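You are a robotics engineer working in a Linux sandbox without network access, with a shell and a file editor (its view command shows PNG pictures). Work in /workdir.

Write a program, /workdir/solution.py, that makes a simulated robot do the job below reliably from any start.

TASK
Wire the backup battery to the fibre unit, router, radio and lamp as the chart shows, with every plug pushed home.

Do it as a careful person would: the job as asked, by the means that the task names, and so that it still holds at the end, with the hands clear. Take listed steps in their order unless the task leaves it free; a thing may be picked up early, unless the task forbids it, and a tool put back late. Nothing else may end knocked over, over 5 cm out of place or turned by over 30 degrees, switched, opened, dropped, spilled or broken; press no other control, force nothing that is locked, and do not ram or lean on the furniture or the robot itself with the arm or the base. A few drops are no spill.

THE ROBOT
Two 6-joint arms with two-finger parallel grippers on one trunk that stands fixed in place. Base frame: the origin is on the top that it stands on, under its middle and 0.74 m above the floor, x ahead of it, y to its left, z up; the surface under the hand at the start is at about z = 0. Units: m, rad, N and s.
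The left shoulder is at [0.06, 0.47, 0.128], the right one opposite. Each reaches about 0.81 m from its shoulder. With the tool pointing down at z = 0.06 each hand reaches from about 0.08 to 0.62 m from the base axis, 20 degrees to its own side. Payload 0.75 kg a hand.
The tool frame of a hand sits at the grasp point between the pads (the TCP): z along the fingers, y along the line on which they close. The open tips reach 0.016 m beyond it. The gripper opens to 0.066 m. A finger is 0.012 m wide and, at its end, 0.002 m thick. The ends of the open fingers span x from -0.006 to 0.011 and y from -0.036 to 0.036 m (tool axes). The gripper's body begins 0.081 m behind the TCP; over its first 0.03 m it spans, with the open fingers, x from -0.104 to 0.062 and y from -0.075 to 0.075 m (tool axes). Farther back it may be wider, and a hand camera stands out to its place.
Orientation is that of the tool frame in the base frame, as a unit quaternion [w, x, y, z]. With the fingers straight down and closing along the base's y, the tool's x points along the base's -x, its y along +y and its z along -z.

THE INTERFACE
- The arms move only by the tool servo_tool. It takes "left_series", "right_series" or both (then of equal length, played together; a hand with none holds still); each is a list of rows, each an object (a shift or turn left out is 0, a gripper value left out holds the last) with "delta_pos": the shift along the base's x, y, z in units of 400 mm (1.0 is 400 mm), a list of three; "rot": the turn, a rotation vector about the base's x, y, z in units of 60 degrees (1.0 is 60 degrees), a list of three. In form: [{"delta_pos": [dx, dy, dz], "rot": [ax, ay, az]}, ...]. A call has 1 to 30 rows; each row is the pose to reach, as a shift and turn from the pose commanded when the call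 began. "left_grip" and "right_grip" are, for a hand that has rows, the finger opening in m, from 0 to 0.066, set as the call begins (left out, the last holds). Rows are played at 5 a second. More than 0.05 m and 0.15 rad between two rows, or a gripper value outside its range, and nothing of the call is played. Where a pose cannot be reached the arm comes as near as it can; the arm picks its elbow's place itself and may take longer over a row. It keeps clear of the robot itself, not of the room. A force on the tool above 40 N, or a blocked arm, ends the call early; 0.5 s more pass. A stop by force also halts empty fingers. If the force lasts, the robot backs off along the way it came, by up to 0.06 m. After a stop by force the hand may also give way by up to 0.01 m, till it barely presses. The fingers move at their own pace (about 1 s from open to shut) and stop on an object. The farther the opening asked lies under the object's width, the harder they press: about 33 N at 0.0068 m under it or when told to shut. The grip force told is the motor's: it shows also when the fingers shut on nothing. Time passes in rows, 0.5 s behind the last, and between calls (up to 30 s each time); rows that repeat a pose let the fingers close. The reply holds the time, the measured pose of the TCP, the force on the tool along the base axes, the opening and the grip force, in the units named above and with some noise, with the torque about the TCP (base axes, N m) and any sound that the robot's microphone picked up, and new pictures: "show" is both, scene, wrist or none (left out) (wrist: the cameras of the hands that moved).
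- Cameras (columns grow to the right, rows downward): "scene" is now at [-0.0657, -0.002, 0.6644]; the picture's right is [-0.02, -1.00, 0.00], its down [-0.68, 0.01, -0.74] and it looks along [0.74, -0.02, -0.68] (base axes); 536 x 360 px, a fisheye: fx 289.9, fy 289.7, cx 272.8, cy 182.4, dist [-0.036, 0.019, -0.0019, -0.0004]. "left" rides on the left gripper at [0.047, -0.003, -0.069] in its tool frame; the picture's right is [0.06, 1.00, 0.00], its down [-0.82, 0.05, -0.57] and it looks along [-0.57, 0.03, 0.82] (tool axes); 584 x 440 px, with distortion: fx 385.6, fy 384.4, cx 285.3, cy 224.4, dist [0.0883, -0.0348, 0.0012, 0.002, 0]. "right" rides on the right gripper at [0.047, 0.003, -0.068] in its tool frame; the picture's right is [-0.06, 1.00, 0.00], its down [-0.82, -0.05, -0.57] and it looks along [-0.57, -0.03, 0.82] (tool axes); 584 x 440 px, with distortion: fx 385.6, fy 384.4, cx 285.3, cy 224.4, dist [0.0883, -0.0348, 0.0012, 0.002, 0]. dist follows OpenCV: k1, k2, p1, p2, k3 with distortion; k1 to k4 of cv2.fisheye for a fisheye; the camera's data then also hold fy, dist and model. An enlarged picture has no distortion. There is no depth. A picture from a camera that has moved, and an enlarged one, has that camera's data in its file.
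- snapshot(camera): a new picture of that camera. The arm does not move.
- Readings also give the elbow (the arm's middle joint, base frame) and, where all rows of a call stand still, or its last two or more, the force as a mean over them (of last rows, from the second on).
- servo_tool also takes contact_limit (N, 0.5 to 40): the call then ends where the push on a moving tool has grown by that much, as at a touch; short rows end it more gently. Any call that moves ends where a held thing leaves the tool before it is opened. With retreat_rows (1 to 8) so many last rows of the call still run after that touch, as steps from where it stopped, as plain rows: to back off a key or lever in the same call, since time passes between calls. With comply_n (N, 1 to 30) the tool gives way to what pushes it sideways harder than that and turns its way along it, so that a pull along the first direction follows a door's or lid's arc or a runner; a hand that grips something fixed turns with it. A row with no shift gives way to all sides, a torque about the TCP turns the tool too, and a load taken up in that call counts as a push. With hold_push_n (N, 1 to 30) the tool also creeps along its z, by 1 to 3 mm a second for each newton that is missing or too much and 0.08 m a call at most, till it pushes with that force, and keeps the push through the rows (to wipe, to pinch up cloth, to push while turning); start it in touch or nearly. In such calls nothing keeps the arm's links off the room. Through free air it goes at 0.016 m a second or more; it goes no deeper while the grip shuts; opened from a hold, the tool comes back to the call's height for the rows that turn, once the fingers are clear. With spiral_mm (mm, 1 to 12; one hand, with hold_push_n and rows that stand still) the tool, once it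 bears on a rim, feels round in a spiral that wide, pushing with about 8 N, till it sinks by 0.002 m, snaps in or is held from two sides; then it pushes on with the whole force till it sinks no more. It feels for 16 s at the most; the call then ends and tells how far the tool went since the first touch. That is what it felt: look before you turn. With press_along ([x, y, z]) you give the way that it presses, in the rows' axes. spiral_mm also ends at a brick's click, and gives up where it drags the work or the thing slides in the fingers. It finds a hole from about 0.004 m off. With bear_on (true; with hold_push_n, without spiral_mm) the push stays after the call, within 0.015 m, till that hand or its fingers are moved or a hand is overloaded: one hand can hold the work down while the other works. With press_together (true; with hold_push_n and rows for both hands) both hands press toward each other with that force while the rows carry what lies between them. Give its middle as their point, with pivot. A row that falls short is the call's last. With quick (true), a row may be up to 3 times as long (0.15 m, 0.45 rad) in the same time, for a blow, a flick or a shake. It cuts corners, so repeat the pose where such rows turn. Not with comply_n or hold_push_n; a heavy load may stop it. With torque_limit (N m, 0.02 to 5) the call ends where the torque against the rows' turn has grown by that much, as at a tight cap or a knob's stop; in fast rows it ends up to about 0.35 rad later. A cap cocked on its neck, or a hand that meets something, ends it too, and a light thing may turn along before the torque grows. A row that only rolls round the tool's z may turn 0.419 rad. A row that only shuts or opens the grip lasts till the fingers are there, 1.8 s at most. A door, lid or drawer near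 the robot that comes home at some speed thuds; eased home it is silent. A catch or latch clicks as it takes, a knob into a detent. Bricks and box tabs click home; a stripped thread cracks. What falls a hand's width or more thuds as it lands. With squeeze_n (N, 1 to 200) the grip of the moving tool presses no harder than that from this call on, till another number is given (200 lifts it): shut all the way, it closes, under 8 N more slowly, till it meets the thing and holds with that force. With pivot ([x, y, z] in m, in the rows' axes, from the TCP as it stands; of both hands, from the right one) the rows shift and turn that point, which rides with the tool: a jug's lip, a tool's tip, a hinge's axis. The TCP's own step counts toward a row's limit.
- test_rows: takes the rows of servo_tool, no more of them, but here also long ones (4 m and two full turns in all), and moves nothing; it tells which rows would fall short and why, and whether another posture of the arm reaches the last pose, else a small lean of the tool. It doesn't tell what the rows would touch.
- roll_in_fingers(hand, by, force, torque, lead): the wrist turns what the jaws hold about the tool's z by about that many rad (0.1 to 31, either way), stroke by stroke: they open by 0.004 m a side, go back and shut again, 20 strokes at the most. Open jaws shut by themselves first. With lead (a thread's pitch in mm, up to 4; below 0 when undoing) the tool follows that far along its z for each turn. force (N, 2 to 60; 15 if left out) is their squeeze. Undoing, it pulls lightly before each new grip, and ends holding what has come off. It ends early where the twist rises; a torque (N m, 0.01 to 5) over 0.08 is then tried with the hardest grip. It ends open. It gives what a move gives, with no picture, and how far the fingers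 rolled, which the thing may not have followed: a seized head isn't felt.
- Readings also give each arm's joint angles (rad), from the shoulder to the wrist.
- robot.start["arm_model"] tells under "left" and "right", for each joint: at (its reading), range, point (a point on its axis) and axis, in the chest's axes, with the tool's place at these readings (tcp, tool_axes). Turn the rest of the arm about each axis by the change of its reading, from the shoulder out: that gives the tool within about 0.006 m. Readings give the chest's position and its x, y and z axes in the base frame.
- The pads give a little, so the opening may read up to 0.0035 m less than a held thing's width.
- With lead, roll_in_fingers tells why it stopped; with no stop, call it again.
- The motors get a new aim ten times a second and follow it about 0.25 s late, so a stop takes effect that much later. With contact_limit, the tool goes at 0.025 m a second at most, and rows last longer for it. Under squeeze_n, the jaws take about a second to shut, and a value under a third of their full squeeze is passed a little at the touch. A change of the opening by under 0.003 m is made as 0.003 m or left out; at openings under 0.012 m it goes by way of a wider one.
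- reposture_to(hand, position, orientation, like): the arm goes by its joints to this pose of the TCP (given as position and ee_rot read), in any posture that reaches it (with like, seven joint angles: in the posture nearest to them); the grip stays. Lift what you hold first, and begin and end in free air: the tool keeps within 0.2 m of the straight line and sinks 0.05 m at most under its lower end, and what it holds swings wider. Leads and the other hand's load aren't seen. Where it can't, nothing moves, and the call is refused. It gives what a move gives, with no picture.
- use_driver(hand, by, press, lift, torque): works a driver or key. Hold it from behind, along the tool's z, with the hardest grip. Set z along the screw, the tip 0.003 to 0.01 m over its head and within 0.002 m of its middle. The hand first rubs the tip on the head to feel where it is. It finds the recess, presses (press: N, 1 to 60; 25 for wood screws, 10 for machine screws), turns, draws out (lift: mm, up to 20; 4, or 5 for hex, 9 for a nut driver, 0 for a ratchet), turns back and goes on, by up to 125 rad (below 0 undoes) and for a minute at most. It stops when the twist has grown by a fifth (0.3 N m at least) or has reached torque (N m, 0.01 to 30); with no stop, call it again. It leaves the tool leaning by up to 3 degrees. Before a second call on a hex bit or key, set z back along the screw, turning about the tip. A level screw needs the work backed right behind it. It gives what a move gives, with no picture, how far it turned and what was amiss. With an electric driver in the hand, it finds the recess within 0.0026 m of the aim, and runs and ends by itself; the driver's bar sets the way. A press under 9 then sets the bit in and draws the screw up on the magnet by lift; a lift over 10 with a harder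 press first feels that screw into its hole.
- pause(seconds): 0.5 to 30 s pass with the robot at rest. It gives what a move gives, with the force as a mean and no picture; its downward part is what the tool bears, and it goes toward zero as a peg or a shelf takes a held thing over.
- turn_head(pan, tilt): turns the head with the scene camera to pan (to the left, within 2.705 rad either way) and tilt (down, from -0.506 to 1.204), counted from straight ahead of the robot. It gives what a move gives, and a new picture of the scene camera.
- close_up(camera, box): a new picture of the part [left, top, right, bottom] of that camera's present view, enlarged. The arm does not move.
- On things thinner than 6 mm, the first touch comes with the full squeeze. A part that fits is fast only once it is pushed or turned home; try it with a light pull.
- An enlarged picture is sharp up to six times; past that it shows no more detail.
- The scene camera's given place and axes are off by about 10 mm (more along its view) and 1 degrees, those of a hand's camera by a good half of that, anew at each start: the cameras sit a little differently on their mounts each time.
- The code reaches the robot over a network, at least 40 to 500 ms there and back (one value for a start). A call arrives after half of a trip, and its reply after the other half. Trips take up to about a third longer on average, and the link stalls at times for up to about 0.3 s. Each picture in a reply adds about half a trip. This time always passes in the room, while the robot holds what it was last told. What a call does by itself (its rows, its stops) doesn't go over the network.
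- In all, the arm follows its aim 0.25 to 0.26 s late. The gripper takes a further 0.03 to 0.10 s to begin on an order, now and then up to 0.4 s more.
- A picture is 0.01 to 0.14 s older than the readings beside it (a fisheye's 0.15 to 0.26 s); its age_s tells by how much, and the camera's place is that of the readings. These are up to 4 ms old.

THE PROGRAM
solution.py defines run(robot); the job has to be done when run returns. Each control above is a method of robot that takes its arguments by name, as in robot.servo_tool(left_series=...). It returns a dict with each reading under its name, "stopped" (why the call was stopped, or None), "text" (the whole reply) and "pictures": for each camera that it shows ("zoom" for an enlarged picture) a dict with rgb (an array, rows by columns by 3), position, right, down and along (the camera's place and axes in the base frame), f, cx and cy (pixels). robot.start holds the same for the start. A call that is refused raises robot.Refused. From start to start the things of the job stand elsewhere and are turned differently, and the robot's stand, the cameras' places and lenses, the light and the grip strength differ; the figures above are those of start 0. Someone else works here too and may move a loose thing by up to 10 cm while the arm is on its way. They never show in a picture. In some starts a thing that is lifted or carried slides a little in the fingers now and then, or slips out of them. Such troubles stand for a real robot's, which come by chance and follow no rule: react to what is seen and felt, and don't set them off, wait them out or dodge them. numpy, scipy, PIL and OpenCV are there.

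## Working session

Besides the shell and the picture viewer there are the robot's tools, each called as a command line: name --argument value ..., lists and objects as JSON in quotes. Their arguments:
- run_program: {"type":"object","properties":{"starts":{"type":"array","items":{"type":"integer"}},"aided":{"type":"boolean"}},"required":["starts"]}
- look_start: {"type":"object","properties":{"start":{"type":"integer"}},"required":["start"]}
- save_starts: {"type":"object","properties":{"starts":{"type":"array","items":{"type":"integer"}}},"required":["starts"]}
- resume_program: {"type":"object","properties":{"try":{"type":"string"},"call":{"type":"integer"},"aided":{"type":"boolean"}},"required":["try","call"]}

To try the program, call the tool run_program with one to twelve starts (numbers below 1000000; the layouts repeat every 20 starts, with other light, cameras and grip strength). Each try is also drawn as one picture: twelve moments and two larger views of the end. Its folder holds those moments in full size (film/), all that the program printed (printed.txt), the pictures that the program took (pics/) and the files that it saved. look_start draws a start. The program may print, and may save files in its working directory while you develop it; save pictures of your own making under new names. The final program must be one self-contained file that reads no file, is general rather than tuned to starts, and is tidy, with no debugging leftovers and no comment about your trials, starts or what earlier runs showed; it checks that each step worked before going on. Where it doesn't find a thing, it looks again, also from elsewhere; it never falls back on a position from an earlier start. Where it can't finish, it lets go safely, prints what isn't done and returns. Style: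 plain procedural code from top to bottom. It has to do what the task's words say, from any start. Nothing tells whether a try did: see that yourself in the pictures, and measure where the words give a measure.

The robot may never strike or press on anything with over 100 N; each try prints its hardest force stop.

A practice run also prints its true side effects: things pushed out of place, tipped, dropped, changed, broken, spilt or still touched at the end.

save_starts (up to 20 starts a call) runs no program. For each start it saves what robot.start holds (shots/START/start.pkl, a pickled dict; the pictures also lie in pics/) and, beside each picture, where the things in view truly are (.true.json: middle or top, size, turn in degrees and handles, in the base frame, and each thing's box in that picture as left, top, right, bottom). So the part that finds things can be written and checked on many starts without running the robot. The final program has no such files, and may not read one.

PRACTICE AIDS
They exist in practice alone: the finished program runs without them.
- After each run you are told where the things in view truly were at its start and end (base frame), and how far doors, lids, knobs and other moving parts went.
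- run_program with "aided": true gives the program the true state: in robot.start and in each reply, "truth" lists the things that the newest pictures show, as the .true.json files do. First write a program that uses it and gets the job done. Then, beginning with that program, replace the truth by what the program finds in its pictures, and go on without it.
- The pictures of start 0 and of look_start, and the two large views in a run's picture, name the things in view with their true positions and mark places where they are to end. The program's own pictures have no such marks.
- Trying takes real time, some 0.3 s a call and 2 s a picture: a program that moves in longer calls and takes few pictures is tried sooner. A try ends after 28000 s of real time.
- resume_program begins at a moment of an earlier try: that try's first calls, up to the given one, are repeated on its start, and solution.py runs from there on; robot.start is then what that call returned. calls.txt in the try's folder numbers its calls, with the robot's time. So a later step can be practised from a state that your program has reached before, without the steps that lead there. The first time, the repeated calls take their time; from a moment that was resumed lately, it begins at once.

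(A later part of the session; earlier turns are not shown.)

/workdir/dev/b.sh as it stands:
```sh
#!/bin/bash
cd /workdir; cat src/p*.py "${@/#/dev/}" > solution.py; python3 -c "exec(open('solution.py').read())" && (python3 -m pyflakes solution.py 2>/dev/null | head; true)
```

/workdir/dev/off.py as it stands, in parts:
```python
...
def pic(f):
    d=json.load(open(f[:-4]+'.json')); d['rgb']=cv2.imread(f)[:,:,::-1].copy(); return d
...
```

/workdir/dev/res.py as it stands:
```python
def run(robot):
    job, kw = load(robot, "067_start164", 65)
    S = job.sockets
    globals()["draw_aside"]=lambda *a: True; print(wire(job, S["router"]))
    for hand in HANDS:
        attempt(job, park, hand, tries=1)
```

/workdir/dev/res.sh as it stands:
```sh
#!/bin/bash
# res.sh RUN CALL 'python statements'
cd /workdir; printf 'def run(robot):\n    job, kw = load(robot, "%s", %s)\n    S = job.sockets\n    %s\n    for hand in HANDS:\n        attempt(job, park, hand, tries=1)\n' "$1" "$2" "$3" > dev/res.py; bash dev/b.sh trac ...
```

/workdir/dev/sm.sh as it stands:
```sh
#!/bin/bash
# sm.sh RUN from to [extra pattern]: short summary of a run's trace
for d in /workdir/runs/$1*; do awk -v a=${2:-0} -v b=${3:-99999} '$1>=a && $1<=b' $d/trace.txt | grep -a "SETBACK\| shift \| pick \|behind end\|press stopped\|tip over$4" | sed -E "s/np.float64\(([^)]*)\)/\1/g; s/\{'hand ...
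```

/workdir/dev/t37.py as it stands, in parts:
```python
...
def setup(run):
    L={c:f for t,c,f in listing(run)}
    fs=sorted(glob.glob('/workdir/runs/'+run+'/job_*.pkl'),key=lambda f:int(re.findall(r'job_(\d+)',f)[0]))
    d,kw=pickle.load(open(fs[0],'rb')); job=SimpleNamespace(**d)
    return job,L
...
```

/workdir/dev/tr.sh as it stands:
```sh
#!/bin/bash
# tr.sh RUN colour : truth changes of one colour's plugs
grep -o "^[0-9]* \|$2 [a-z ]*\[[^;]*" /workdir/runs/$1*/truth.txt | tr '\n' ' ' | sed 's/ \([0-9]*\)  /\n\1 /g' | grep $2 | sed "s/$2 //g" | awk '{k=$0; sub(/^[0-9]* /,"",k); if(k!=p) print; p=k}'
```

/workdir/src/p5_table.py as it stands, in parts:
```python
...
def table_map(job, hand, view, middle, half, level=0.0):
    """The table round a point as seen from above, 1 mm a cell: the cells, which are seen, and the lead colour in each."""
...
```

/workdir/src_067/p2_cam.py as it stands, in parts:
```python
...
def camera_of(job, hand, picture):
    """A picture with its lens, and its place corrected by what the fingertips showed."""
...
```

```bash
cd /workdir; bash dev/res.sh 067_start164 87 'globals()["draw_aside"]=lambda *a: True; print(wire(job, S["router"]))'
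```

```text
(no output)
```

resume_program --try "067_start164" --call 87 --aided true

```text
start 164: the program ran to its end; ended at 661 s after 250 calls; force stops 0; side effects: none; picture: runs/073_start164/film.png
truly, at the start (base frame, m): yellow lead middle [0.344, 0.04, 0.004]; yellow round plug middle [0.351, 0.283, 0.006], turned -8.0 degrees; yellow round plug middle [0.315, -0.199, 0.006], turned 165.0 degrees; blue lead middle [0.494, 0.003, 0.003]; blue round plug middle [0.578, 0.229, 0.006], turned -31.0 degrees; blue round plug middle [0.458, -0.24, 0.006], turned 174.0 degrees; white lead middle [0.538, 0.033, 0.003]; white flat plug middle [0.523, -0.201, 0.005], turned 165.0 degrees; white small flat plug middle [0.531, 0.268, 0.005], turned -13.0 degrees; orange lead middle [0.336, 0.113, 0.003]; orange flat plug middle [0.378, -0.128, 0.006], turned -160.0 degrees; orange round plug middle [0.324, 0.356, 0.006], turned -4.0 degrees
truly, at the end (base frame, m): yellow lead middle [0.344, 0.04, 0.004]; yellow round plug middle [0.351, 0.283, 0.006], turned -8.0 degrees; yellow round plug middle [0.315, -0.199, 0.006], turned 165.0 degrees; blue lead middle [0.397, -0.157, 0.023]; blue round plug middle [0.279, -0.225, 0.042], turned 90.0 degrees; white lead middle [0.509, 0.062, 0.003]; white flat plug middle [0.488, -0.179, 0.005], turned 170.0 degrees; white small flat plug middle [0.536, 0.301, 0.005], turned -12.0 degrees; orange lead middle [0.336, 0.113, 0.003]; orange flat plug middle [0.378, -0.128, 0.006], turned -160.0 degrees; orange round plug middle [0.324, 0.356, 0.006], turned -4.0 degrees
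Setback: only one blue plug is in sight
Setback: no loose blue plug is in sight
True
```

```bash
cd /workdir; bash dev/sm.sh 073 0 9999 "\|look\|recogn\|HEARD\|==\|move lead" | head -70; bash dev/tr.sh 073 blue | cut -c1-100 | head -8
```

```text
87 == connect 12 V 181.3
89 look right -0.115 []
91 look right -0.265 []
96 look left 0.035 []
101 look right -0.415 [[0.369 -0.425 1.595]]
102 recognise blue round 1.64 0.993 lead 1.64 [0.371 -0.426 0.011] bearing 171.7 tilt [0.303 1.718] 0.006 0
102 SETBACK only one blue plug is in sight
105 == connect router 224
107 look right -0.434 [[0.368 -0.425 1.6]]
108 recognise blue round 1.654 0.991 lead 1.654 [0.371 -0.427 0.012] bearing 171.9 tilt [0.625 0.413] 0.006 0
111 recognise blue round 1.249 0.990 lead 1.249 [0.368 -0.433 0.006] bearing 170.8 tilt [-2.27 -0.397] 0.006 0
111 pick blue round r f180 p18 r0 [0.368 -0.433 0.006] 170.8 -0.005 [0 0] [0 0] 
113 recognise blue round 1.249 0.993 lead 1.249 [0.367 -0.433 0.006] bearing 170.8 tilt [-2.29 -0.281] 0.006 0
142 HEARD servo_tool snap
151 == connect router 282
154 == connect 12 V 283.8
156 look right -0.115 []
158 look right -0.265 []
163 look left 0.035 []
168 look right -0.415 []
172 look left 0.185 []
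176 look right -0.19 []
178 look right -0.040 []
180 look right -0.565 []
184 look left 0.335 []
188 look right -0.34 []
193 look left 0.11 []
195 look left 0.485 []
199 look right -0.49 []
203 look left 0.26 []
205 look left 0.41 []
207 look left 0.56 []
207 SETBACK no loose blue plug is in sight
238 move lead [0.542 -0.305 0.006] -168.6 [0.363 -0.221 0.006] r f0 p0 r0 {'hand': 'right', 'facing': 0, 'pitch': 0, 'roll': 
248 == connect 12 V 517.3
252 look right -0.115 [[0.549 -0.246 1.558]]
253 recognise blue round 1.637 0.993 lead 1.637 [0.545 -0.244 0.009] bearing -28.26 tilt [-0.923 -1.707] 0.006 0
255 shift [0.545 -0.244 0.009] -28.26 to [0.408 -0.039 0.006] 145 r f180 p0 r0
260 recognise blue round 1.613 0.979 lead 1.613 [0.544 -0.254 0.009] bearing -29.28 tilt [0.262 -3.033] 0.006 0
260 pick blue round r f180 p0 r0 [0.544 -0.254 0.009] -29.28 0.000 [0 0] [0 0] 
262 recognise blue round 1.224 0.985 lead 1.224 [0.543 -0.254 0.008] bearing -29.31 tilt [-1.469 -0.590] 0.006 0
274 == connect 12 V 578.3
276 look right -0.039 [[0.412 -0.023 1.595]]
277 recognise blue round 1.529 0.997 lead 1.529 [0.414 -0.028 0.013] bearing 134.7 tilt [1.206 -4.749] 0.006 0
280 recognise blue round 1.282 0.990 lead 1.282 [0.414 -0.035 0.008] bearing 133.2 tilt [-1.855 -0.442] 0.006 0
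280 pick blue round r f180 p18 r0 [0.414 -0.035 0.008] 133.2 -0.005 [0 0] [0 0] 
282 recognise blue round 1.239 0.990 lead 1.239 [0.414 -0.036 0.008] bearing 133.1 tilt [-1.656 -0.674] 0.006 0
317 HEARD servo_tool snap
320 press stopped 17 : the arm was blocked; the commanded pose
326 == connect 12 V 644.1
329 == connect router 646
88  round [0.589, -0.139, 0.006] y14 t90 h13 round [0.365, -0.433, 0.006] y82 t90 h13
89 round [0.589, -0.139, 0.006] y14 t90 h13 round [0.365, -0.433, 0.006] y82 t90 h13
117 round [0.589, -0.139, 0.006] y14 t90 h13 round [0.364, -0.439, 0.006] y81 t90 h13
118 round [0.591, -0.138, 0.006] y14 t90 h16 round [0.366, -0.433, 0.044] y82 t90 h15
120 round [0.593, -0.138, 0.006] y28 t90 h16 round [0.324, -0.225, 0.043] y90 t90 h14
121 round [0.593, -0.138, 0.006] y28 t90 h16 round [0.324, -0.226, 0.043] y90 t90 h15
123 round [0.593, -0.138, 0.006] y28 t90 h16 round [0.32, -0.227, 0.045] y90 t89 h15
125 round [0.593, -0.138, 0.006] y28 t90 h16 round [0.314, -0.225, 0.044] y90 t89 h15
```

```bash
cd /workdir; cat dev/t37.py | head -40; cat dev/t61.py | head -20
```

```text
exec(open('/workdir/dev/off.py').read())
import re,time
def setup(run):
    L={c:f for t,c,f in listing(run)}
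    fs=sorted(glob.glob('/workdir/runs/'+run+'/job_*.pkl'),key=lambda f:int(re.findall(r'job_(\d+)',f)[0]))
    d,kw=pickle.load(open(fs[0],'rb')); job=SimpleNamespace(**d)
    return job,L
if __name__=='__main__':
  for s,c,col,kind,hand in [(42,601,'white','small','left'),(42,677,'white','small','left'),(42,1176,'white','small','left'),(43,651,'white','small','left'),(49,578,'white','flat','left'),(43,408,'white','small','left'),(42,124,'blue','round','right'),(40,159,'blue','round','right'),(40,765,'blue','round','right')]:
    job,L=setup('043_start%d'%s); job.reading[hand+'_opening']=0.05
    v=camera_of(job,hand,pic(L[c])); z=camera_of(job,hand,pic(L[c+1]))
    mid=z.place+z.axes[:,2]*(0.005-z.place[2])/z.axes[2,2]
    t=table_map(job,hand,v,mid,(0.1,0.1)); g=plug_guesses(t,col)
    close_up=lambda *a:z
    print(s,c,[(x.place.round(3),round(bearing_of(x.axes)),round(x.score,2)) for x in g[:2]])
    if not g: continue
    t0=time.time(); recognise_plug(job,hand,g[0],col,[kind]); print('   %.1fs'%(time.time()-t0))
exec(open('/workdir/dev/t37.py').read().split("if __name__")[0])
PAL=np.array([[40,90,255],[255,230,0],[255,110,0],[255,255,255],[255,0,255],[60,40,30]],np.uint8)
job,L=setup('064_start145'); ims=[]
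for c,across in ((232,-0.178),(319,-0.128),(818,-0.14),(832,-0.215)):
    hand='right'; job.reading[hand+'_opening']=0.066
    v=camera_of(job,hand,pic(L[c]))
    t=table_map(job,hand,v,(job.board.place[0]+0.17,across),(0.165,0.18))
    im=PAL[t.colours]; im[~t.seen]=0; ims.append(im[::-1,::-1])
    rgb=sample(v.rgb,project(v,t.cells))
    for k,n in enumerate(COLOURS):
        m=t.colours==k
        if m.sum()>50: print(c,n,m.sum(),np.median(rgb[m],0))
    print('wood',np.median(rgb[t.seen],0))
cv2.imwrite('/workdir/view/m.png',cv2.resize(np.concatenate([i[:330,:360] for i in ims],1)[...,::-1],None,fx=1.25,fy=1.25,interpolation=0))
for c,across in ((232,-0.178),(319,-0.128),(325,-0.203),(818,-0.14),(832,-0.215),(834,-0.065)):
    v=camera_of(job,'right',pic(L[c]))
    t=table_map(job,'right',v,(job.board.place[0]+0.17,across),(0.165,0.18))
    print(c,[(col,g.place[:2].round(3),round(float(g.score),2)) for col in ('yellow','orange') for g in plug_guesses(t,col)])
```

```bash
cd /workdir; cat > dev/t75.py <<'E'
exec(open('/workdir/dev/t37.py').read().split("if __name__")[0])
PAL=np.array([[40,90,255],[255,230,0],[255,110,0],[255,255,255],[255,0,255],[60,40,30]],np.uint8)
job,L=setup('073_start164'); ims=[]
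print(sorted(L)[:5])
o=0 if 178 in L and 89 in L and 2 not in L else 87
for c,across,far in ((89,-0.115,0),(176,-0.19,0.05)):
    hand='right'; job.reading[hand+'_opening']=0.066
    v=camera_of(job,hand,pic(L[c-o]))
    t=table_map(job,hand,v,(job.board.place[0]+0.17+far,across),(0.165,0.18))
    im=PAL[t.colours]; im[~t.seen]=0; ims.append(np.concatenate([v.rgb,cv2.resize(im[::-1,::-1],(480,440),interpolation=0)],1))
cv2.imwrite('/workdir/view/m.png',np.concatenate(ims,0)[...,::-1])
E
python3 dev/t75.py
```

```text
[89, 91, 96, 101, 102]
```

View /workdir/view/m.png

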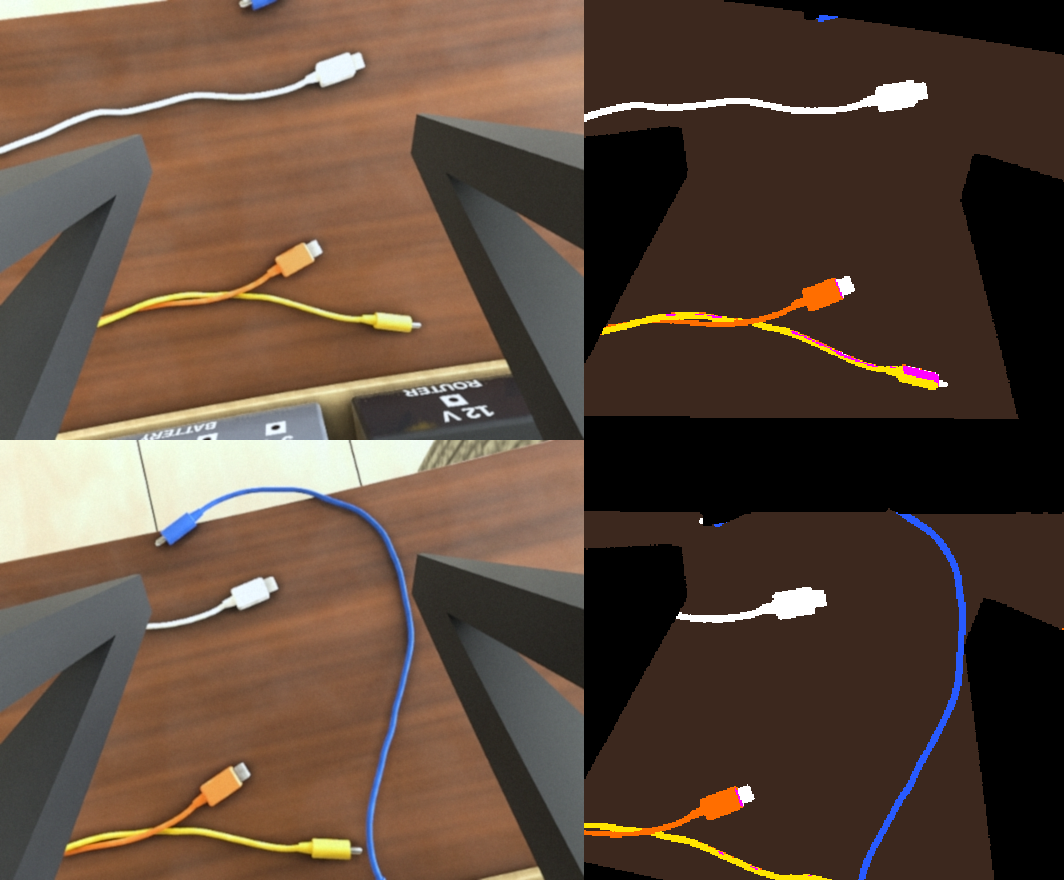

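```bash
cd /workdir; bash dev/res.sh 067_start162 457 'attempt(job, connect, S["USB A"], tries=4)'
```

```text
(no output)
```

resume_program --try "067_start162" --call 457 --aided true

```text
start 162: the program ran to its end; ended at 839 s after 25 calls; force stops 1, the hardest at 40 N; side effects: none; picture: runs/074_start162/film.png
truly, at the start (base frame, m): yellow lead middle [0.389, -0.006, 0.003]; yellow round plug middle [0.445, 0.232, 0.006], turned -14.0 degrees; yellow round plug middle [0.351, -0.249, 0.006], turned 171.0 degrees; blue lead middle [0.4, 0.02, 0.004]; blue round plug middle [0.356, 0.257, 0.006], turned 7.0 degrees; blue round plug middle [0.385, -0.208, 0.006], turned 152.0 degrees; white lead middle [0.56, -0.055, 0.003]; white flat plug middle [0.547, -0.301, 0.005], turned 177.0 degrees; white small flat plug middle [0.573, 0.189, 0.005], turned -3.0 degrees; orange lead middle [0.471, -0.139, 0.003]; orange flat plug middle [0.496, -0.379, 0.005], turned 180.0 degrees; orange round plug middle [0.478, 0.097, 0.006], turned -14.0 degrees
truly, at the end (base frame, m): yellow lead middle [0.437, -0.267, 0.022]; yellow round plug middle [0.329, -0.145, 0.042], turned 89.0 degrees; yellow round plug middle [0.329, -0.42, 0.042], turned 90.0 degrees; blue lead middle [0.448, -0.199, 0.014]; blue round plug middle [0.329, -0.095, 0.041], turned 90.0 degrees; white lead middle [0.503, 0.038, 0.013]; white flat plug middle [0.33, -0.045, 0.043], turned 90.0 degrees; white small flat plug middle [0.495, 0.23, 0.005], turned 39.0 degrees; orange lead middle [0.474, -0.181, 0.005]; orange flat plug middle [0.48, -0.426, 0.005], turned -178.0 degrees; orange round plug middle [0.449, 0.064, 0.006], turned 10.0 degrees
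```

```bash
cd /workdir; cut -c1-130 runs/074*/trace.txt; bash dev/tr.sh 074 white | cut -c1-60; bash dev/res.sh 064_start146 122 'attempt(job, connect, S["12 V"], tries=5)'
```

```text
457 793 == connect USB A 793.1
459 796 inspect USB A {'hand': 'right', 'facing': 180, 'pitch': 18, 'roll': 0, 'lean': 20, 'cost': np.float64(36.70503252619912)} 
460 796  sight 0.6744 miss [10.82 -0.3199 -2.264] gap 1.307 [-0.001 -0.3428 1.062] at [320.6 -53.28 42.65] [-4.39 -1.43 -2.628] F 
466 809 behind 0.006 [1.187 1.175 0.048]
466 809  behind 6 [8.23 1.079 -0.3445] [0.000 0.000] [5.2 5.7 0.8]
467 811  behind 9 [8.083 1.333 -0.3272] [-0.9065 0.124] [18.6 7.2 -0.1]
468 813  behind 12 [8.234 1.336 -0.2487] [-2.026 0.2418] [23.4 7.5 -0.4]
469 815 HEARD servo_tool snap
469 815  behind 14 [10.41 0.8928 0.4508] [-3.148 0.3313] [27.3 6.9 0.7]
470 817 press stopped 14 stopped in row 5 (right hand): the arm was blocked; the commanded pose
470 817  behind end [10.52 -0.4413 0.8825] [-0.1 2.3 -0.5]
474 824 == connect USB A 824.2
476 826 inspect USB A {'hand': 'right', 'facing': 180, 'pitch': 18, 'roll': 0, 'lean': 20, 'cost': np.float64(36.70503252619912)} 
477 826  sight 0.5604 miss [12.94 -0.624 -2.503] gap -0.5991 [-0.001 0.056 0.8139] at [320.6 -53.46 43.03] [-4.394 -1.43 -2.63] F 
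458  flat [0.332, -0.045, 0.043] y90 t87 h13 small flat [0.4
459 flat [0.332, -0.045, 0.043] y90 t87 h13 small flat [0.49
466 flat [0.332, -0.046, 0.043] y89 t88 h12 small flat [0.49
467 flat [0.332, -0.046, 0.043] y89 t87 h12 small flat [0.49
468 flat [0.332, -0.046, 0.043] y89 t87 h13 small flat [0.49
469 flat [0.33, -0.045, 0.043] y90 t86 h14 small flat [0.495
472 flat [0.33, -0.045, 0.043] y90 t87 h13 small flat [0.495
482 flat [0.33, -0.045, 0.043] y90 t87 h13 small flat [0.495
```

resume_program --try "064_start146" --call 122 --aided true

```text
start 146: the program ran to its end; ended at 227 s after 26 calls; force stops 0; side effects: none; picture: runs/075_start146/film.png
truly, at the start (base frame, m): yellow lead middle [0.392, -0.022, 0.003]; yellow round plug middle [0.417, 0.223, 0.007], turned -1.0 degrees; yellow round plug middle [0.364, -0.267, 0.006], turned 174.0 degrees; blue lead middle [0.468, -0.048, 0.003]; blue round plug middle [0.494, 0.196, 0.006], turned -6.0 degrees; blue round plug middle [0.442, -0.292, 0.006], turned 174.0 degrees; white lead middle [0.55, 0.086, 0.003]; white flat plug middle [0.565, -0.159, 0.005], turned -176.0 degrees; white small flat plug middle [0.535, 0.33, 0.005], turned 4.0 degrees; orange lead middle [0.414, 0.138, 0.003]; orange flat plug middle [0.444, -0.105, 0.005], turned -173.0 degrees; orange round plug middle [0.384, 0.382, 0.006], turned 7.0 degrees
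truly, at the end (base frame, m): yellow lead middle [0.392, -0.022, 0.003]; yellow round plug middle [0.417, 0.223, 0.007], turned -1.0 degrees; yellow round plug middle [0.364, -0.267, 0.006], turned 174.0 degrees; blue lead middle [0.449, -0.165, 0.011]; blue round plug middle [0.329, 0.005, 0.042], turned 89.0 degrees; blue round plug middle [0.42, -0.39, 0.006], turned 147.0 degrees; white lead middle [0.55, 0.086, 0.003]; white flat plug middle [0.565, -0.159, 0.005], turned -176.0 degrees; white small flat plug middle [0.535, 0.33, 0.005], turned 4.0 degrees; orange lead middle [0.414, 0.138, 0.003]; orange flat plug middle [0.444, -0.105, 0.005], turned -173.0 degrees; orange round plug middle [0.384, 0.382, 0.006], turned 7.0 degrees
```

```bash
cd /workdir; cut -c1-130 runs/075*/trace.txt; bash dev/tr.sh 075 blue | cut -c1-60
```

```text
122 189 == connect 12 V 188.8
124 190 inspect 12 V {'hand': 'right', 'facing': 180, 'pitch': 14, 'roll': 0, 'lean': 20, 'cost': np.float64(40.241029726085884)} 
125 190  sight 0.9812 miss [6.061 -0.2819 -0.6929] gap 3.822 [-0.014 2.409 -0.6413] at [315.9 7.068 37.71] [-3.068 -2.137 -1.78] F
131 203 behind 0.006 [-0.4638 0.4504 -0.025]
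131 203  behind 6 [5.405 0.4221 1.944] [0.000 0.000] [10.8 13 -1]
132 204  behind 9 [5.491 0.056 1.089] [-0.3545 -0.7] [18.5 12 0.4]
133 206  behind 12 [5.27 0.8674 1.301] [-0.4016 -1.092] [13.8 3 0.1]
134 207  behind 14 [5.271 0.8782 1.358] [-1.13 -1.561] [19.7 2.6 0.4]
135 209 HEARD servo_tool snap
135 209  behind 17 [9.208 1.63 -0.1898] [-1.868 -2.05] [24.6 4.7 0.4]
136 210 press stopped 17 stopped in row 3 (right hand): the arm was blocked; the commanded pose
136 210  behind end [9.375 2.094 -0.054] [-7 -8.2 -0.5]
140 216 == connect 12 V 215.8
142 217 inspect 12 V {'hand': 'right', 'facing': 180, 'pitch': 14, 'roll': 0, 'lean': 20, 'cost': np.float64(40.241029726085884)} 
143 217  sight 0.9832 miss [9.972 -0.4234 -0.607] gap 0.1994 [0.008 -0.7005 -1.483] at [315.9 6.819 37.79] [-3.068 -2.136 -1.781] 
123  round [0.333, 0.005, 0.043] y90 t87 h15 round [0.42, -0
124 round [0.333, 0.005, 0.043] y90 t87 h15 round [0.42, -0.
131 round [0.333, 0.005, 0.043] y91 t87 h15 round [0.42, -0.
132 round [0.333, 0.005, 0.043] y91 t88 h14 round [0.42, -0.
133 round [0.333, 0.005, 0.043] y89 t88 h14 round [0.42, -0.
135 round [0.329, 0.004, 0.042] y88 t91 h13 round [0.42, -0.
136 round [0.329, 0.004, 0.042] y88 t90 h13 round [0.42, -0.
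137 round [0.329, 0.005, 0.042] y89 t90 h12 round [0.42, -0.
148 round [0.329, 0.005, 0.042] y89 t90 h12 round [0.42, -0.
```

```bash
cd /workdir; bash dev/b.sh trace.py; cp -r src src_076
```

```text
(no output)
```

run_program --starts '[10,11,12,13,14,15,16,17,18,19]'

```text
start 10: the program ran to its end; ended at 2129 s after 1139 calls; force stops 3, the hardest at 40 N; side effects: none; picture: runs/076_start10/film.png
truly, at the start (base frame, m): yellow lead middle [0.444, -0.042, 0.003]; yellow round plug middle [0.43, 0.203, 0.006], turned 3.0 degrees; yellow round plug middle [0.457, -0.288, 0.006], turned -177.0 degrees; blue lead middle [0.538, 0.139, 0.003]; blue round plug middle [0.524, -0.107, 0.006], turned -177.0 degrees; white lead middle [0.578, 0.025, 0.003]; white flat plug middle [0.582, -0.22, 0.005], turned -179.0 degrees; white small flat plug middle [0.574, 0.269, 0.005], turned 1.0 degrees; orange lead middle [0.492, 0.052, 0.003]; orange flat plug middle [0.483, -0.193, 0.005], turned 179.0 degrees; orange round plug middle [0.501, 0.298, 0.006], turned -2.0 degrees
truly, at the end (base frame, m): yellow lead middle [0.431, -0.158, 0.017]; yellow round plug middle [0.329, -0.045, 0.042], turned 90.0 degrees; yellow round plug middle [0.329, -0.32, 0.042], turned 90.0 degrees; blue lead middle [0.453, -0.081, 0.018]; blue round plug middle [0.329, 0.005, 0.042], turned 90.0 degrees; blue round plug middle [0.329, -0.175, 0.042], turned 90.0 degrees; white lead middle [0.45, 0.122, 0.019]; white flat plug middle [0.33, 0.054, 0.042], turned 88.0 degrees; orange lead middle [0.441, 0.229, 0.021]; orange round plug middle [0.329, 0.375, 0.042], turned 90.0 degrees
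Setback: the white plug cannot be taken this way
Setback: no loose orange plug is in sight
Setback: no loose orange plug is in sight
Setback: no loose orange plug is in sight
Setback: no loose orange plug is in sight
Setback: no loose orange plug is in sight
Not done: the leads to the lamp

start 11: the program ran to its end; ended at 1197 s after 746 calls; force stops 1, the hardest at 40 N; side effects: none; picture: runs/076_start11/film.png
truly, at the start (base frame, m): yellow lead middle [0.329, -0.004, 0.003]; yellow round plug middle [0.297, 0.239, 0.006], turned 8.0 degrees; yellow round plug middle [0.362, -0.248, 0.006], turned -172.0 degrees; blue lead middle [0.44, -0.128, 0.003]; blue round plug middle [0.432, 0.118, 0.006], turned 2.0 degrees; blue round plug middle [0.448, -0.374, 0.006], turned -178.0 degrees; white lead middle [0.527, -0.061, 0.003]; white flat plug middle [0.54, -0.306, 0.005], turned -177.0 degrees; white small flat plug middle [0.514, 0.183, 0.005], turned 3.0 degrees; orange lead middle [0.409, 0.109, 0.003]; orange flat plug middle [0.391, -0.135, 0.005], turned 176.0 degrees; orange round plug middle [0.428, 0.354, 0.006], turned -4.0 degrees
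truly, at the end (base frame, m): yellow lead middle [0.386, -0.217, 0.018]; yellow round plug middle [0.279, -0.095, 0.042], turned 90.0 degrees; yellow round plug middle [0.279, -0.37, 0.042], turned 90.0 degrees; blue lead middle [0.404, -0.129, 0.019]; blue round plug middle [0.279, -0.045, 0.042], turned 90.0 degrees; white lead middle [0.402, 0.078, 0.019]; white flat plug middle [0.28, 0.004, 0.042], turned 88.0 degrees; white small flat plug middle [0.281, 0.18, 0.042], turned 91.0 degrees; orange lead middle [0.381, 0.165, 0.019]; orange round plug middle [0.279, 0.325, 0.042], turned 90.0 degrees
All eight plugs are home.

start 12: the program ran to its end; ended at 1129 s after 721 calls; force stops 0; side effects: none; picture: runs/076_start12/film.png
truly, at the start (base frame, m): yellow lead middle [0.325, 0.105, 0.003]; yellow round plug middle [0.346, 0.348, 0.006], turned -3.0 degrees; yellow round plug middle [0.304, -0.138, 0.006], turned 171.0 degrees; blue lead middle [0.427, -0.101, 0.003]; blue round plug middle [0.433, 0.145, 0.006], turned -1.0 degrees; blue round plug middle [0.422, -0.347, 0.006], turned 179.0 degrees; white lead middle [0.482, 0.023, 0.003]; white flat plug middle [0.506, -0.221, 0.005], turned -174.0 degrees; white small flat plug middle [0.459, 0.266, 0.005], turned 6.0 degrees; orange lead middle [0.354, -0.032, 0.003]; orange flat plug middle [0.305, -0.27, 0.005], turned 169.0 degrees; orange round plug middle [0.393, 0.208, 0.006], turned -8.0 degrees
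truly, at the end (base frame, m): yellow lead middle [0.385, -0.169, 0.019]; yellow round plug middle [0.279, -0.32, 0.042], turned 90.0 degrees; blue lead middle [0.403, -0.075, 0.018]; white lead middle [0.399, 0.121, 0.019]; orange lead middle [0.391, 0.228, 0.021]; orange round plug middle [0.279, 0.375, 0.042], turned 90.0 degrees
Setback: the yellow plug is no longer where it was
All eight plugs are home.

start 13: the program ran to its end; ended at 1315 s after 854 calls; force stops 2, the hardest at 40 N; side effects: none; picture: runs/076_start13/film.png
truly, at the start (base frame, m): yellow lead middle [0.327, 0.06, 0.003]; yellow round plug middle [0.315, 0.306, 0.006], turned 3.0 degrees; yellow round plug middle [0.34, -0.185, 0.006], turned -177.0 degrees; blue lead middle [0.447, -0.085, 0.003]; blue round plug middle [0.468, 0.16, 0.006], turned -5.0 degrees; blue round plug middle [0.426, -0.33, 0.006], turned 175.0 degrees; white lead middle [0.52, -0.004, 0.003]; white flat plug middle [0.49, -0.247, 0.005], turned 173.0 degrees; white small flat plug middle [0.551, 0.239, 0.005], turned -7.0 degrees; orange lead middle [0.384, -0.09, 0.003]; orange flat plug middle [0.369, -0.336, 0.005], turned 177.0 degrees; orange round plug middle [0.399, 0.155, 0.006], turned -3.0 degrees
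truly, at the end (base frame, m): yellow lead middle [0.382, -0.221, 0.017]; yellow round plug middle [0.28, -0.096, 0.042], turned 89.0 degrees; yellow round plug middle [0.279, -0.37, 0.042], turned 89.0 degrees; blue lead middle [0.382, -0.187, 0.022]; blue round plug middle [0.279, -0.045, 0.042], turned 89.0 degrees; white lead middle [0.399, 0.069, 0.019]; white flat plug middle [0.28, 0.005, 0.042], turned 89.0 degrees; white small flat plug middle [0.281, 0.181, 0.042], turned 92.0 degrees; orange lead middle [0.377, 0.165, 0.018]; orange flat plug middle [0.28, 0.055, 0.042], turned 90.0 degrees; orange round plug middle [0.279, 0.325, 0.042], turned 90.0 degrees
Setback: the right arm stopped: stopped in row 15 (right hand): the arm was blocked; the commanded pose is now the measured one
All eight plugs are home.

start 14: the program ran to its end; ended at 1165 s after 776 calls; force stops 2, the hardest at 40 N; side effects: none; picture: runs/076_start14/film.png
truly, at the start (base frame, m): yellow lead middle [0.409, -0.06, 0.003]; yellow round plug middle [0.41, 0.186, 0.006], turned 6.0 degrees; yellow round plug middle [0.39, -0.306, 0.006], turned 175.0 degrees; blue lead middle [0.551, -0.024, 0.003]; blue round plug middle [0.526, 0.22, 0.007], turned 6.0 degrees; blue round plug middle [0.575, -0.269, 0.006], turned -174.0 degrees; white lead middle [0.513, 0.035, 0.003]; white flat plug middle [0.449, -0.202, 0.005], turned 165.0 degrees; white small flat plug middle [0.577, 0.27, 0.005], turned -15.0 degrees; orange lead middle [0.429, 0.194, 0.003]; orange flat plug middle [0.48, -0.046, 0.005], turned -168.0 degrees; orange round plug middle [0.379, 0.434, 0.006], turned 12.0 degrees
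truly, at the end (base frame, m): yellow lead middle [0.432, -0.158, 0.017]; blue lead middle [0.452, -0.071, 0.018]; white lead middle [0.448, 0.118, 0.019]; orange lead middle [0.441, 0.228, 0.021]; orange round plug middle [0.329, 0.375, 0.042], turned 90.0 degrees
Setback: no loose blue plug is in sight
All eight plugs are home.

start 15: the program ran to its end; ended at 1008 s after 700 calls; force stops 0; side effects: none; picture: runs/076_start15/film.png
truly, at the start (base frame, m): yellow lead middle [0.37, -0.092, 0.003]; yellow round plug middle [0.353, 0.153, 0.006], turned 4.0 degrees; yellow round plug middle [0.388, -0.337, 0.006], turned -176.0 degrees; blue lead middle [0.461, -0.094, 0.003]; blue round plug middle [0.471, 0.151, 0.006], turned -2.0 degrees; blue round plug middle [0.451, -0.34, 0.006], turned 178.0 degrees; white lead middle [0.514, 0.067, 0.003]; white flat plug middle [0.534, -0.178, 0.005], turned -175.0 degrees; white small flat plug middle [0.494, 0.31, 0.005], turned 5.0 degrees; orange lead middle [0.383, 0.119, 0.003]; orange flat plug middle [0.396, -0.127, 0.005], turned -177.0 degrees; orange round plug middle [0.37, 0.364, 0.006], turned 3.0 degrees
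truly, at the end (base frame, m): yellow lead middle [0.385, -0.218, 0.018]; yellow round plug middle [0.279, -0.095, 0.042], turned 90.0 degrees; yellow round plug middle [0.279, -0.37, 0.042], turned 90.0 degrees; blue lead middle [0.404, -0.134, 0.019]; blue round plug middle [0.279, -0.225, 0.042], turned 89.0 degrees; white lead middle [0.389, 0.055, 0.019]; white small flat plug middle [0.281, 0.181, 0.042], turned 92.0 degrees; orange lead middle [0.38, 0.164, 0.018]; orange round plug middle [0.279, 0.325, 0.042], turned 90.0 degrees
All eight plugs are home.

start 16: the program ran to its end; ended at 2049 s after 1225 calls; force stops 3, the hardest at 40 N; side effects: none; picture: runs/076_start16/film.png
truly, at the start (base frame, m): yellow lead middle [0.364, -0.1, 0.003]; yellow round plug middle [0.377, 0.146, 0.006], turned -3.0 degrees; yellow round plug middle [0.35, -0.345, 0.006], turned 177.0 degrees; blue lead middle [0.481, 0.065, 0.003]; blue round plug middle [0.467, 0.31, 0.006], turned 3.0 degrees; blue round plug middle [0.496, -0.18, 0.006], turned -177.0 degrees; white lead middle [0.553, 0.092, 0.003]; white flat plug middle [0.553, -0.154, 0.005], turned -180.0 degrees; white small flat plug middle [0.553, 0.336, 0.005], turned 0.0 degrees; orange lead middle [0.312, -0.073, 0.003]; orange flat plug middle [0.307, -0.319, 0.005], turned 179.0 degrees; orange round plug middle [0.318, 0.172, 0.006], turned -1.0 degrees
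truly, at the end (base frame, m): yellow lead middle [0.392, -0.235, 0.018]; yellow round plug middle [0.28, -0.095, 0.041], turned 89.0 degrees; yellow round plug middle [0.279, -0.37, 0.042], turned 90.0 degrees; blue lead middle [0.401, -0.118, 0.019]; blue round plug middle [0.28, -0.045, 0.042], turned 90.0 degrees; blue round plug middle [0.279, -0.225, 0.042], turned 89.0 degrees; white lead middle [0.399, 0.116, 0.019]; white flat plug middle [0.28, 0.005, 0.042], turned 89.0 degrees; white small flat plug middle [0.281, 0.18, 0.043], turned 90.0 degrees; orange lead middle [0.377, 0.162, 0.018]; orange flat plug middle [0.28, 0.054, 0.042], turned 88.0 degrees; orange round plug middle [0.279, 0.325, 0.042], turned 91.0 degrees
Setback: the left arm stopped: stopped in row 7 (left hand): the held thing left the tool; the commanded pose is now the measured one
Setback: no loose white plug is in sight
Setback: no loose white plug is in sight
Setback: no loose yellow plug is in sight
Setback: no loose white plug is in sight
Setback: the fingers missed the collar of the white plug
All eight plugs are home.

start 17: the program ran to its end; ended at 1112 s after 676 calls; force stops 2, the hardest at 40 N; side effects: none; picture: runs/076_start17/film.png
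truly, at the start (base frame, m): yellow lead middle [0.38, 0.091, 0.003]; yellow round plug middle [0.395, 0.336, 0.006], turned -4.0 degrees; yellow round plug middle [0.364, -0.154, 0.006], turned 176.0 degrees; blue lead middle [0.455, -0.106, 0.003]; blue round plug middle [0.421, 0.137, 0.006], turned 8.0 degrees; white lead middle [0.52, -0.026, 0.003]; white flat plug middle [0.463, -0.264, 0.006], turned 165.0 degrees; white small flat plug middle [0.575, 0.212, 0.005], turned -13.0 degrees; orange lead middle [0.462, 0.063, 0.003]; orange flat plug middle [0.452, -0.182, 0.006], turned -179.0 degrees; orange round plug middle [0.474, 0.309, 0.006], turned -3.0 degrees
truly, at the end (base frame, m): yellow lead middle [0.435, -0.165, 0.019]; blue lead middle [0.447, -0.086, 0.017]; white lead middle [0.45, 0.123, 0.019]; orange lead middle [0.441, 0.229, 0.021]; orange round plug middle [0.329, 0.375, 0.042], turned 90.0 degrees
All eight plugs are home.

start 18: the program ran to its end; ended at 1136 s after 710 calls; force stops 1, the hardest at 40 N; side effects: none; picture: runs/076_start18/film.png
truly, at the start (base frame, m): yellow lead middle [0.345, 0.13, 0.003]; yellow round plug middle [0.339, 0.376, 0.006], turned 2.0 degrees; yellow round plug middle [0.351, -0.115, 0.006], turned -178.0 degrees; blue lead middle [0.492, -0.051, 0.003]; blue round plug middle [0.469, 0.189, 0.006], turned -4.0 degrees; blue round plug middle [0.544, -0.291, 0.006], turned -167.0 degrees; white lead middle [0.51, 0.167, 0.003]; white flat plug middle [0.56, -0.073, 0.005], turned -168.0 degrees; white small flat plug middle [0.46, 0.406, 0.005], turned 12.0 degrees; orange lead middle [0.409, 0.024, 0.003]; orange flat plug middle [0.379, -0.219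, 0.005], turned 173.0 degrees; orange round plug middle [0.441, 0.268, 0.006], turned -8.0 degrees
truly, at the end (base frame, m): yellow lead middle [0.385, -0.169, 0.017]; yellow round plug middle [0.279, -0.32, 0.042], turned 90.0 degrees; blue lead middle [0.4, -0.065, 0.017]; blue round plug middle [0.28, -0.175, 0.041], turned 88.0 degrees; white lead middle [0.4, 0.122, 0.019]; orange lead middle [0.391, 0.228, 0.021]; orange round plug middle [0.279, 0.375, 0.042], turned 90.0 degrees
All eight plugs are home.

start 19: the program ran to its end; ended at 1421 s after 796 calls; force stops 2, the hardest at 40 N; side effects: none; picture: runs/076_start19/film.png
truly, at the start (base frame, m): yellow lead middle [0.36, -0.04, 0.003]; yellow round plug middle [0.376, 0.205, 0.006], turned -3.0 degrees; yellow round plug middle [0.345, -0.286, 0.006], turned 177.0 degrees; blue lead middle [0.558, 0.037, 0.003]; blue round plug middle [0.618, 0.273, 0.007], turned -18.0 degrees; blue round plug middle [0.518, -0.205, 0.006], turned 169.0 degrees; white lead middle [0.599, 0.118, 0.003]; white flat plug middle [0.583, -0.125, 0.005], turned 176.0 degrees; white small flat plug middle [0.594, 0.362, 0.005], turned -2.0 degrees; orange lead middle [0.456, -0.033, 0.003]; orange flat plug middle [0.47, -0.279, 0.005], turned -177.0 degrees; orange round plug middle [0.443, 0.212, 0.006], turned 3.0 degrees
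truly, at the end (base frame, m): yellow lead middle [0.432, -0.158, 0.017]; yellow round plug middle [0.329, -0.045, 0.042], turned 90.0 degrees; blue lead middle [0.453, -0.085, 0.018]; blue round plug middle [0.329, 0.005, 0.042], turned 90.0 degrees; white lead middle [0.448, 0.129, 0.019]; white small flat plug middle [0.331, 0.23, 0.043], turned 90.0 degrees; orange lead middle [0.43, 0.214, 0.018]; orange flat plug middle [0.33, 0.105, 0.042], turned 89.0 degrees; orange round plug middle [0.329, 0.375, 0.042], turned 90.0 degrees
All eight plugs are home.
```

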